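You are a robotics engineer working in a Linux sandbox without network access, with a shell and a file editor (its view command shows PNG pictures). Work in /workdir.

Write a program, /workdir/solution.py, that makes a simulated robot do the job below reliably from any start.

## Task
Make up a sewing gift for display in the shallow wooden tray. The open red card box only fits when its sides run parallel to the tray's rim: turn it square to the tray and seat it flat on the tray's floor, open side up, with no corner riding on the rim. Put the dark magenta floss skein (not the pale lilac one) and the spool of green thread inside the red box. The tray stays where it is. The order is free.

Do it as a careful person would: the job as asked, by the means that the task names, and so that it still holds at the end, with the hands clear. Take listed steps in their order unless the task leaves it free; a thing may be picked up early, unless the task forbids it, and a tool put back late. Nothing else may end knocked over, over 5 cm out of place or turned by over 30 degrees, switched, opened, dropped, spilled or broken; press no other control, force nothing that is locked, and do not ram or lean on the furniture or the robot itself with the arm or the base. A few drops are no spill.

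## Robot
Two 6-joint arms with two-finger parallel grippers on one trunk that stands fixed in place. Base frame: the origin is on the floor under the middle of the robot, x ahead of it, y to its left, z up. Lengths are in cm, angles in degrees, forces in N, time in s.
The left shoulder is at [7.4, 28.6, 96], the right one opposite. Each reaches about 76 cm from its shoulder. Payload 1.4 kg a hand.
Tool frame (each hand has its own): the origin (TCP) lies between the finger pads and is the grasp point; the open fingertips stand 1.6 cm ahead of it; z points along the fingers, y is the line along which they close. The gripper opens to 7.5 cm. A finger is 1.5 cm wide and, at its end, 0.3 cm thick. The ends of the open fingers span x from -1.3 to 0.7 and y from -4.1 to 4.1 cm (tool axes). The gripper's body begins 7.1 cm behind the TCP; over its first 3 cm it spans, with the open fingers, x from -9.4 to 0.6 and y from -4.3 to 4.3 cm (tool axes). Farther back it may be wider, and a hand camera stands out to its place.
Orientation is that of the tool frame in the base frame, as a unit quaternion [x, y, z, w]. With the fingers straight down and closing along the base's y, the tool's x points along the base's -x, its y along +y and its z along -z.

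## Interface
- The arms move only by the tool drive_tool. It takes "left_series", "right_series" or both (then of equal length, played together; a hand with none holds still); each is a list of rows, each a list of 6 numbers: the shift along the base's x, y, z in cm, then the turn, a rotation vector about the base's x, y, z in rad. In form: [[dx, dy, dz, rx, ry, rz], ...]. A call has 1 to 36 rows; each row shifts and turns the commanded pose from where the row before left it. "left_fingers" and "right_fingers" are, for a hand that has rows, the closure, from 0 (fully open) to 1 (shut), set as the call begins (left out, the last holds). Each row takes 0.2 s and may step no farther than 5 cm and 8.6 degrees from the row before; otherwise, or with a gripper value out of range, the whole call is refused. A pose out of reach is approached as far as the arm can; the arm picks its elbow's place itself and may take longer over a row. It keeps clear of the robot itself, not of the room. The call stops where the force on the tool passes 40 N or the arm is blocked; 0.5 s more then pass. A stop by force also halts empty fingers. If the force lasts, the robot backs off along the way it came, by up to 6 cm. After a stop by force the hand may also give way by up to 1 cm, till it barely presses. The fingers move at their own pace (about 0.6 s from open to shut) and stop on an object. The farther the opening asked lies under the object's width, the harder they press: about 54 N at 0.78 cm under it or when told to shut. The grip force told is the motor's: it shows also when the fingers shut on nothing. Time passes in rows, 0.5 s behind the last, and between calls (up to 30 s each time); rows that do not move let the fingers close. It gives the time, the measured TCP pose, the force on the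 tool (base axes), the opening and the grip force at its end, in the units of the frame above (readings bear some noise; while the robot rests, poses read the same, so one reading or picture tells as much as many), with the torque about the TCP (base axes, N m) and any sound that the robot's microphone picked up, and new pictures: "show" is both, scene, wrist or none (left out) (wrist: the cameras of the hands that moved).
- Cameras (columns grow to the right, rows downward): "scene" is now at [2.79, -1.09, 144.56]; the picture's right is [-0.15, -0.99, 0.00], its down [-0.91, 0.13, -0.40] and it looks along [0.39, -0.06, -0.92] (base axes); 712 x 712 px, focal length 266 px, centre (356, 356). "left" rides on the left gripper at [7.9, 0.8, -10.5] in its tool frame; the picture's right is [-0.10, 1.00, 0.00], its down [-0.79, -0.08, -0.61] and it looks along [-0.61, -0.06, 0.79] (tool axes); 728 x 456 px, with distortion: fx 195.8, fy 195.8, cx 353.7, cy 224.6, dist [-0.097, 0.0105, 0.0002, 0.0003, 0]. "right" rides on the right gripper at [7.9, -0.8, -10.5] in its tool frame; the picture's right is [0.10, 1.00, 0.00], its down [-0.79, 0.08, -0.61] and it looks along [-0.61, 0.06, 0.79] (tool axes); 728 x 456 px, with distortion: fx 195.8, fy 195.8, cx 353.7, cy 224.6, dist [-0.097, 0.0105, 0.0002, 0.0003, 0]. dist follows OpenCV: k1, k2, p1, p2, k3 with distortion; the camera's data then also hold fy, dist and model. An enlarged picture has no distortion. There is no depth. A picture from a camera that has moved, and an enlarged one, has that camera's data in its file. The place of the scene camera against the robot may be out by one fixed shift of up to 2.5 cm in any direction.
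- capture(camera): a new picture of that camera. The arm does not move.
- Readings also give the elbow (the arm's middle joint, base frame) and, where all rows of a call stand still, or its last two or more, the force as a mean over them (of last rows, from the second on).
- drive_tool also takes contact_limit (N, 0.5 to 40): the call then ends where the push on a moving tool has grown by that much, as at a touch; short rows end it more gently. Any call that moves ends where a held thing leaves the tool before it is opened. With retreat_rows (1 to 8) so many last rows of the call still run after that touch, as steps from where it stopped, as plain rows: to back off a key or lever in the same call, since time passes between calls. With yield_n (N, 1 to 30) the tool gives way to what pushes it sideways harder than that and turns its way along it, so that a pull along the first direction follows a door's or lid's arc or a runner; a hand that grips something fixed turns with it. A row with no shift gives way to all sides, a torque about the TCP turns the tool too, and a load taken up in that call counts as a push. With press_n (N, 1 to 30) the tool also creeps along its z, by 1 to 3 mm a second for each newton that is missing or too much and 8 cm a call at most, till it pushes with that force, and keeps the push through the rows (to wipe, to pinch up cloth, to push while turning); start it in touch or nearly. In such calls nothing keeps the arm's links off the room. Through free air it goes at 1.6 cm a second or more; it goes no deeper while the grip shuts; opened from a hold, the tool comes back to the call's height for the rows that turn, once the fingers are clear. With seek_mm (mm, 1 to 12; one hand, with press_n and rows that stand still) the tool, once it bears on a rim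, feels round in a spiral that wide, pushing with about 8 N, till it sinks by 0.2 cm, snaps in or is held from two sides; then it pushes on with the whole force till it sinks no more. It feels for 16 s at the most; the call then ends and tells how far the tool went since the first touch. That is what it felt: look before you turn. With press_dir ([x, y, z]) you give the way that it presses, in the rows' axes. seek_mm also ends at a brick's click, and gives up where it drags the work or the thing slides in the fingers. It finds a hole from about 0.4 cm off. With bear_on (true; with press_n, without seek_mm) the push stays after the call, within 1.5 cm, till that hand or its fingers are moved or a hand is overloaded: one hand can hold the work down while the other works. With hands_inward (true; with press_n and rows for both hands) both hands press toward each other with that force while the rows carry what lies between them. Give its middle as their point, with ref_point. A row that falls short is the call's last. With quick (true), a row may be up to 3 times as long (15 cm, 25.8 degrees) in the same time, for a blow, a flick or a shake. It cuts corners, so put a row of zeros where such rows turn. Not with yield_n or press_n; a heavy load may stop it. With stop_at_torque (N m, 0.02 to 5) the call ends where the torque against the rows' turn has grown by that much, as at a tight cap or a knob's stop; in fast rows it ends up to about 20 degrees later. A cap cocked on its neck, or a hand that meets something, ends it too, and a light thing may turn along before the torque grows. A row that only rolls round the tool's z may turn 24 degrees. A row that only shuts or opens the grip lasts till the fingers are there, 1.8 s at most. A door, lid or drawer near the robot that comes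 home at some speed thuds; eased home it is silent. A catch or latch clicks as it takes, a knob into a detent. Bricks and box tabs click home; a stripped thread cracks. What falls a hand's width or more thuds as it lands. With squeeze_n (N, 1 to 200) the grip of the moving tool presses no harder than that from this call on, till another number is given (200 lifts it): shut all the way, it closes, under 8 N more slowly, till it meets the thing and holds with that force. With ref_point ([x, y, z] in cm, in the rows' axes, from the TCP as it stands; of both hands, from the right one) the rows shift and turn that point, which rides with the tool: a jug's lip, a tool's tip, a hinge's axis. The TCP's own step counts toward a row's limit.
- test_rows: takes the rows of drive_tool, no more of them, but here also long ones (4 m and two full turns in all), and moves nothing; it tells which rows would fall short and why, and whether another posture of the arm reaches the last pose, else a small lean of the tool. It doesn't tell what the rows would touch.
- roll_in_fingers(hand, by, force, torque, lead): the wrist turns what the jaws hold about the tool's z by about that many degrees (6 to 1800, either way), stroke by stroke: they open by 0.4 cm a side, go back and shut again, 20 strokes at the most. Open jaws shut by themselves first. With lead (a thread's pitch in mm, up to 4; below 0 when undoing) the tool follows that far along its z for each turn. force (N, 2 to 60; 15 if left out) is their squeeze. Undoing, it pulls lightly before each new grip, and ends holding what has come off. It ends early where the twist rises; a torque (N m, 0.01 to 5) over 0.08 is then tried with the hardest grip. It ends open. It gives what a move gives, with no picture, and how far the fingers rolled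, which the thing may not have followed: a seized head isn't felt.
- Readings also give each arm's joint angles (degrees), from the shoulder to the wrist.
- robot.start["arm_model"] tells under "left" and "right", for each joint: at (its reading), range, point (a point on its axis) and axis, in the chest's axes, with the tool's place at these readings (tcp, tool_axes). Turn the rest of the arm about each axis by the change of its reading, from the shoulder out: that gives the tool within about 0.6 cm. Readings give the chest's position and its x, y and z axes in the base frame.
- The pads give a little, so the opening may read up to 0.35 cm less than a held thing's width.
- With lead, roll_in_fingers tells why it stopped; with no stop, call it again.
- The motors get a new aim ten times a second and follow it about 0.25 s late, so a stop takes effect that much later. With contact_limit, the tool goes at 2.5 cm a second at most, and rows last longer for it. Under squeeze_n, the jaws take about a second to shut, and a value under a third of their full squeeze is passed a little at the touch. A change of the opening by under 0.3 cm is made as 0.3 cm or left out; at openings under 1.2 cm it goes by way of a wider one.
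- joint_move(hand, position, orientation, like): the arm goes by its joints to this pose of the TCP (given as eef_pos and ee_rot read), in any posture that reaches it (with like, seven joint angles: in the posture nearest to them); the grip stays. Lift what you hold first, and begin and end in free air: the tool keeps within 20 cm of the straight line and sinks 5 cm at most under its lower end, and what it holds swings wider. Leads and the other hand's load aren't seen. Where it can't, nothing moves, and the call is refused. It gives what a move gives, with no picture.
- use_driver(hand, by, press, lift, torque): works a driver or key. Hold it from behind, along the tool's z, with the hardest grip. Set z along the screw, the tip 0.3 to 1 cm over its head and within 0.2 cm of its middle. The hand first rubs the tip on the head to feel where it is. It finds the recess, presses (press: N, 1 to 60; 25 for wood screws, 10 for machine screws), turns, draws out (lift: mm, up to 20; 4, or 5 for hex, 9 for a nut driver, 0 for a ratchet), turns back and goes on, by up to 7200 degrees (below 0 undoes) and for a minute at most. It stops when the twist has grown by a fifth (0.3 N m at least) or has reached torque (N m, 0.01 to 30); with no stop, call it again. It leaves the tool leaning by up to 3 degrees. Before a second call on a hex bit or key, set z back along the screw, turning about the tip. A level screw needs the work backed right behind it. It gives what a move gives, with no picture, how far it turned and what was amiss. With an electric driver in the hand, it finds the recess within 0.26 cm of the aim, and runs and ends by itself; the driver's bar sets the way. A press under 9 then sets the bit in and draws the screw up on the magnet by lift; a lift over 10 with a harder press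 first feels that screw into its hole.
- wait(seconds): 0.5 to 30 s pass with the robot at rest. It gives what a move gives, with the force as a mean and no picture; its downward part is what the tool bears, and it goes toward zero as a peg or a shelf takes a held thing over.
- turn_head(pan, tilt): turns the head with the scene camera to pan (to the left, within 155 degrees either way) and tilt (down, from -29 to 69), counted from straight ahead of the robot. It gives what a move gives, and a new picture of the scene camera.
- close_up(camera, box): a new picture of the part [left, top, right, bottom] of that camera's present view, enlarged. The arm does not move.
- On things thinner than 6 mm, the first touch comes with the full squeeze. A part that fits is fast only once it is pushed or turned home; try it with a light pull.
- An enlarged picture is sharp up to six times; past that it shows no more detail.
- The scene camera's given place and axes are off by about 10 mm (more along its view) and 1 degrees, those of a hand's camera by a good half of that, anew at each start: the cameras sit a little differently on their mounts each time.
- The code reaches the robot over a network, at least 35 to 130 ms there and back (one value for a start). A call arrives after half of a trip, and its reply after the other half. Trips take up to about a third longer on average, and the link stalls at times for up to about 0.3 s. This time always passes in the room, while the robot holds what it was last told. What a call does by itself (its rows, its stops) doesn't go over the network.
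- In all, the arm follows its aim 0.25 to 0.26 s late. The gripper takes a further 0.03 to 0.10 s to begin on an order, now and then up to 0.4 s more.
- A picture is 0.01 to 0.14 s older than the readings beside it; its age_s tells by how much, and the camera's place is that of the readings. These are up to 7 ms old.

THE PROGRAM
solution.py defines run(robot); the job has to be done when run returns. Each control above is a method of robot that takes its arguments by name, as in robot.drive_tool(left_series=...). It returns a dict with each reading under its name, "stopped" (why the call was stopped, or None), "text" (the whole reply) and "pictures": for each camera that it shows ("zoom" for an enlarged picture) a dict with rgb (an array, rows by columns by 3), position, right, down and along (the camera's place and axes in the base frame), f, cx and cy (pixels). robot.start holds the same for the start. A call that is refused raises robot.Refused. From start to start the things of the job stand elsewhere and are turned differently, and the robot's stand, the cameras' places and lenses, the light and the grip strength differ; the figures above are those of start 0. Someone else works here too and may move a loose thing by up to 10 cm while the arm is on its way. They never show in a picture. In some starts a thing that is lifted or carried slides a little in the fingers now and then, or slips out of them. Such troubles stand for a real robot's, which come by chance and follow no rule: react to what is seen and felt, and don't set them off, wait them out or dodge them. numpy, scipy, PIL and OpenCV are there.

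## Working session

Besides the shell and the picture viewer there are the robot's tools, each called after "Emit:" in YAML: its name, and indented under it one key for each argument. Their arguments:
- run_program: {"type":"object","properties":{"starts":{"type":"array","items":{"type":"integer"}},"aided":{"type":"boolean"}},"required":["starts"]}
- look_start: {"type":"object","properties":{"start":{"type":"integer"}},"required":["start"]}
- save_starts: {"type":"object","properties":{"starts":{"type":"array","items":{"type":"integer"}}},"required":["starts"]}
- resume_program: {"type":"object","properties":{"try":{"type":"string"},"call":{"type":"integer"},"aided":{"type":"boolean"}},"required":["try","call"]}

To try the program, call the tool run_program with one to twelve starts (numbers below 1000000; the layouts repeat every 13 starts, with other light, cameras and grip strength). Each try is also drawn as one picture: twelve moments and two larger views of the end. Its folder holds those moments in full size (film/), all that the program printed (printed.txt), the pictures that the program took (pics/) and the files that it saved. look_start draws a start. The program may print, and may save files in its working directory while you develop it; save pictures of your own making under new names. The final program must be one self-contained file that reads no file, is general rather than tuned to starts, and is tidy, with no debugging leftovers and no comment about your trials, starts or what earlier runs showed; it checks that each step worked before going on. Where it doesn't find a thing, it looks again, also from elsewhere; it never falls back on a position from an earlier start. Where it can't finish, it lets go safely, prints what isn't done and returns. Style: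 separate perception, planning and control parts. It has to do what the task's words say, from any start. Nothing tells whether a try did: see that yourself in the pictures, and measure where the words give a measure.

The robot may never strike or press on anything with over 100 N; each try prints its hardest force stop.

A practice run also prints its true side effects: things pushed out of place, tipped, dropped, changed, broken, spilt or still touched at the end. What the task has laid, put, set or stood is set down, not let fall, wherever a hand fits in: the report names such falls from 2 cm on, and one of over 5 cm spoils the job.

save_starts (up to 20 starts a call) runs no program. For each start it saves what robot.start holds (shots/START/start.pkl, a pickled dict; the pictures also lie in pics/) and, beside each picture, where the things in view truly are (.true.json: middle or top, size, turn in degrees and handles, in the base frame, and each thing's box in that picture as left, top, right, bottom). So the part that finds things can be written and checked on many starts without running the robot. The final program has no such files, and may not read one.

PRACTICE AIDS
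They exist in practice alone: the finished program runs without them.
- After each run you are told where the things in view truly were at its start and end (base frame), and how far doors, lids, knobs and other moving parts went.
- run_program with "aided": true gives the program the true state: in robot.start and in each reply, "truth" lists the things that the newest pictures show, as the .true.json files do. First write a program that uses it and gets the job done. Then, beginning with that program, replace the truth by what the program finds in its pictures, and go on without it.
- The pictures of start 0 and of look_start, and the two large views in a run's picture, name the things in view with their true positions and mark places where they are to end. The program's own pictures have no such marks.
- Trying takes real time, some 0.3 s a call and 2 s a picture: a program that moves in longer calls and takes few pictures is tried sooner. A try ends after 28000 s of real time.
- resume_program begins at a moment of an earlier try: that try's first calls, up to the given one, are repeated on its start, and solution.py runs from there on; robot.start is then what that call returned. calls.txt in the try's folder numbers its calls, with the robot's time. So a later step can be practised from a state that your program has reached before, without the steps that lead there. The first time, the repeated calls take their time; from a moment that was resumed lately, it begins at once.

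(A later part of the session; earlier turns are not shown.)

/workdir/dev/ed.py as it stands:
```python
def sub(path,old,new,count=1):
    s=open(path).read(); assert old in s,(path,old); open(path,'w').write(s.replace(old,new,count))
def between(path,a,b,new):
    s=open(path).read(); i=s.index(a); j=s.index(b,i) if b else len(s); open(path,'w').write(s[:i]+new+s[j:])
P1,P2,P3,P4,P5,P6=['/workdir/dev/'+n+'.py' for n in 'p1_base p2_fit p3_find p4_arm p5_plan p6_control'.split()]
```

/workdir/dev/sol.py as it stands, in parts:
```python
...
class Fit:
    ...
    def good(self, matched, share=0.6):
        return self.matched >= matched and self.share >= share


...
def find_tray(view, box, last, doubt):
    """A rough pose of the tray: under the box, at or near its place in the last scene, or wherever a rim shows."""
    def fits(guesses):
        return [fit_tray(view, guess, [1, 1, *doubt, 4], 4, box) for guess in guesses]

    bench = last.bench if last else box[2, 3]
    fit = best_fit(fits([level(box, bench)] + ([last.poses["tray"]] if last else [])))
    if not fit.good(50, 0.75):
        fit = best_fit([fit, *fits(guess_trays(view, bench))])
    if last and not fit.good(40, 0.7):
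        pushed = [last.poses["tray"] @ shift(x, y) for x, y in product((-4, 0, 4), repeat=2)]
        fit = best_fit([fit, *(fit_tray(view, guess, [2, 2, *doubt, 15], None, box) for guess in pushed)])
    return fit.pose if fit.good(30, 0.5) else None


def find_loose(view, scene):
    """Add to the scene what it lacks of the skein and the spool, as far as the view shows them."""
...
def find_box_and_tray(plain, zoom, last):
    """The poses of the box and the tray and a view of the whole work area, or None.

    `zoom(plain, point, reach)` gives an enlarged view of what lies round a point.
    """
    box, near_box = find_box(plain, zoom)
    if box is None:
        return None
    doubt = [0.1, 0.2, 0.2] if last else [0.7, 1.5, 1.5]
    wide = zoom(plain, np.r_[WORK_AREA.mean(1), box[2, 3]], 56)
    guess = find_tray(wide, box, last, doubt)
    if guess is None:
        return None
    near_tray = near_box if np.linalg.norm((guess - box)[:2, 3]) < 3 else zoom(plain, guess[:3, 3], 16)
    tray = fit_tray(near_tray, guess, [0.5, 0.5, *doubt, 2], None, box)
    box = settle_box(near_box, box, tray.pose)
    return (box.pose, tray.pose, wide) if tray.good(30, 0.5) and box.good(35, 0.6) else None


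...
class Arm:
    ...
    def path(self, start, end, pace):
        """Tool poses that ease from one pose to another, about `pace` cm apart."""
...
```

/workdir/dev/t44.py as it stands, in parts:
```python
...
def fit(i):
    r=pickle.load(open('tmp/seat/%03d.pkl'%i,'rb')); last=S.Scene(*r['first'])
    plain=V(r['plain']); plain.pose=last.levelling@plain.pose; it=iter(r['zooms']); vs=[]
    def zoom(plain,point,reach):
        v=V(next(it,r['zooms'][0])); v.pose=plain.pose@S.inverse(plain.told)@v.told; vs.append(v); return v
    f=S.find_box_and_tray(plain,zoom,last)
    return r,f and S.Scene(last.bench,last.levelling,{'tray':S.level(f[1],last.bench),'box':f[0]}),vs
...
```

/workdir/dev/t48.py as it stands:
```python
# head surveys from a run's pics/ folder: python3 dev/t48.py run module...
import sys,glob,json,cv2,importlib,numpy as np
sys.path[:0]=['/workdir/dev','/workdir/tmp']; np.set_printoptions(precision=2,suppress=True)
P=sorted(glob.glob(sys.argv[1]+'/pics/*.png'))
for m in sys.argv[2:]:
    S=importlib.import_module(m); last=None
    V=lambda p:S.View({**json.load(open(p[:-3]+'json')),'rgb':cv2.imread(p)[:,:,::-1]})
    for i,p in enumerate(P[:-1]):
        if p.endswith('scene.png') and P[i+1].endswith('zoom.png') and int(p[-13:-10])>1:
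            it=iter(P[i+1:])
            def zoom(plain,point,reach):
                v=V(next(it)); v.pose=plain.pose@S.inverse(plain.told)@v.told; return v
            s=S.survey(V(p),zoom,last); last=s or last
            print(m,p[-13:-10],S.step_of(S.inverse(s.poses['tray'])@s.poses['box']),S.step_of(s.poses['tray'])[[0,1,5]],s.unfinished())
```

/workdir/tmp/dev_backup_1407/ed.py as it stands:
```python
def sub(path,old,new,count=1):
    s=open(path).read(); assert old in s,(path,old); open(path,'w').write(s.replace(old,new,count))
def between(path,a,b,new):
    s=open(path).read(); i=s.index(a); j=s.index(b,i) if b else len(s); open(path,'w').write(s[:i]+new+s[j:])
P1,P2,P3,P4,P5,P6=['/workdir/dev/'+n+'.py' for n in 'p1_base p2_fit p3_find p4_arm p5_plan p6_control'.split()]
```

```bash
cd /workdir && python3 - <<'E'
import sys; sys.path.insert(0,'dev')
from ed import *
sub(P3,'return fit.pose if fit.good(30, 0.5) else None\n\n\ndef find_loose','return fit.pose if fit.good(20, 0.5) else None\n\n\ndef find_loose')
sub(P3,'if tray.good(30, 0.5) and box.good(35, 0.6)','if tray.good(20, 0.5) and box.good(35, 0.6)')
E
cat dev/p[1-9]_*.py > dev/sol.py; diff dev/sol.py solution.py; python3 dev/t48.py runs/030_start400006 sol; sed -n 1,60p dev/t44.py
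```

```text
877c877
<     return fit.pose if fit.good(20, 0.5) else None
---
>     return fit.pose if fit.good(30, 0.5) else None
904c904
<     return (box.pose, tray.pose, wide) if tray.good(20, 0.5) and box.good(35, 0.6) else None
---
>     return (box.pose, tray.pose, wide) if tray.good(30, 0.5) and box.good(35, 0.6) else None
sol 020 [-16.5  -32.68  -0.     0.01   0.    -8.52] [53.12  4.52 29.96] ['box', 'skein', 'spool']
sol 050 [-23.19 -37.43   0.07   0.03   0.02  -6.06] [53.12  4.52 29.96] ['box', 'skein', 'spool']
sol 116 [ 0.32 -0.04  0.47 -0.16  0.71  0.42] [53.13  4.42 29.88] ['skein', 'spool']
sol 119 [ 0.3  -0.03  0.51 -0.16  0.72  0.42] [53.11  4.42 29.89] ['skein', 'spool']
sol 166 [ 1.12  0.64  0.5  -0.14  0.7  -0.01] [53.31  4.07 29.89] ['spool']
sol 169 [ 1.16  0.24  0.43 -0.14  0.68  0.04] [53.15  4.43 29.84] ['spool']
sol 222 [ 1.16  0.23  0.43 -0.13  0.68  0.04] [53.16  4.43 29.84] []
sol 225 [ 1.16  0.24  0.43 -0.12  0.69  0.04] [53.16  4.43 29.84] []
# box-in-tray fit from the head: python3 dev/t44.py module [indices]
import os; os.environ['OMP_NUM_THREADS']='1'
import sys,pickle,glob,re,numpy as np,importlib
sys.path[:0]=['/workdir/dev','/workdir/tmp']
from replay import *
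S=importlib.import_module(sys.argv[1])
from multiprocessing import Pool
V=lambda p:S.View({**p,'rgb':cv2.imdecode(p['rgb'],1)})
def fit(i):
    r=pickle.load(open('tmp/seat/%03d.pkl'%i,'rb')); last=S.Scene(*r['first'])
    plain=V(r['plain']); plain.pose=last.levelling@plain.pose; it=iter(r['zooms']); vs=[]
    def zoom(plain,point,reach):
        v=V(next(it,r['zooms'][0])); v.pose=plain.pose@S.inverse(plain.told)@v.told; vs.append(v); return v
    f=S.find_box_and_tray(plain,zoom,last)
    return r,f and S.Scene(last.bench,last.levelling,{'tray':S.level(f[1],last.bench),'box':f[0]}),vs
def go(i):
    r,s,_=fit(i)
    if not s: return [i]+[np.nan]*9
    box=S.inverse(s.poses['tray'])@s.poses['box']; c=S.carry(s.poses['box'],[0,0,1.75])-s.poses['tray'][:3,3]
    tc=np.subtract(r['box']['centre'],[*r['tray']['centre'][:2],76]); 
    if r['box']['centre'][2]==78.1: tc[2]=2.08
    return [i,*(c-tc),S.lean(box),S.carry(box,S.corners(S.BOX*[1,1,0]))[:,2].max(),s.seated(),r['box']['centre'][2],r['box']['tilt'],S.wrap(S.heading(box)-r['box']['yaw']+r['tray']['yaw'],180)]
if __name__=='__main__':
    idx=eval(sys.argv[2]) if len(sys.argv)>2 else range(len(glob.glob('tmp/seat/*')))
    A=np.array(Pool(2).map(go,idx,4),float); np.save('tmp/seat_%s.npy'%sys.argv[1],A)
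    ok=A[:,7]<78.2; B=A[ok]
    print('missing',A[np.isnan(A[:,1]),0]); print('seated n',len(B),'mean',B[:,1:6].mean(0),'sd',B[:,1:6].std(0),'yaw',B[:,9].std(),'judged not',(B[:,6]==0).sum())
    print(B[np.argsort(-B[:,5])[:12]]); print(A[A[:,7]>=78.2])
```

```bash
cd /workdir && python3 - <<'E'
import sys; sys.path.insert(0,'dev')
from ed import *
sub(P3,'return fit.pose if fit.good(20, 0.5) else None\n\n\ndef find_loose','return fit.pose if fit.good(30, 0.5) else None\n\n\ndef find_loose')
sub(P3,'if tray.good(20, 0.5) and box.good(35, 0.6)','if tray.good(30, 0.5) and box.good(35, 0.6)')
E
cat dev/p[1-9]_*.py > dev/sol.py; md5sum solution.py dev/sol.py runs/027_start300/solution.py runs/030_start900012/solution.py; grep -h "^Trouble" runs/0{27,28,29,30}_*/printed.txt | cut -c1-70 | sort | uniq -c; grep -l "^Done" runs/0{27,28,29,30}_*/printed.txt | wc -l; grep -nE "^(import|from) " solution.py
```

```text
5739803cc643360f9e48978506e44a70  solution.py
5739803cc643360f9e48978506e44a70  dev/sol.py
5739803cc643360f9e48978506e44a70  runs/027_start300/solution.py
5739803cc643360f9e48978506e44a70  runs/030_start900012/solution.py
     10 Trouble with the box: the box does not show where it was. Looking agai
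      1 Trouble with the box: the right hand was stopped: stopped in row 5 (ri
      4 Trouble with the skein: the skein does not show where it was. Looking 
      1 Trouble with the skein: the skein is no longer where it was. Looking a
      1 Trouble with the spool: the spool does not show where it was. Looking 
      1 Trouble with the spool: the spool is no longer where it was. Looking a
48
7:from collections import Counter
8:from contextlib import suppress
9:from copy import copy
10:from dataclasses import dataclass, field, replace
11:from functools import cached_property
12:from itertools import product
14:import cv2
15:import numpy as np
16:from scipy import ndimage
17:from scipy.optimize import least_squares
18:from scipy.spatial import cKDTree
19:from scipy.spatial.transform import Rotation
```

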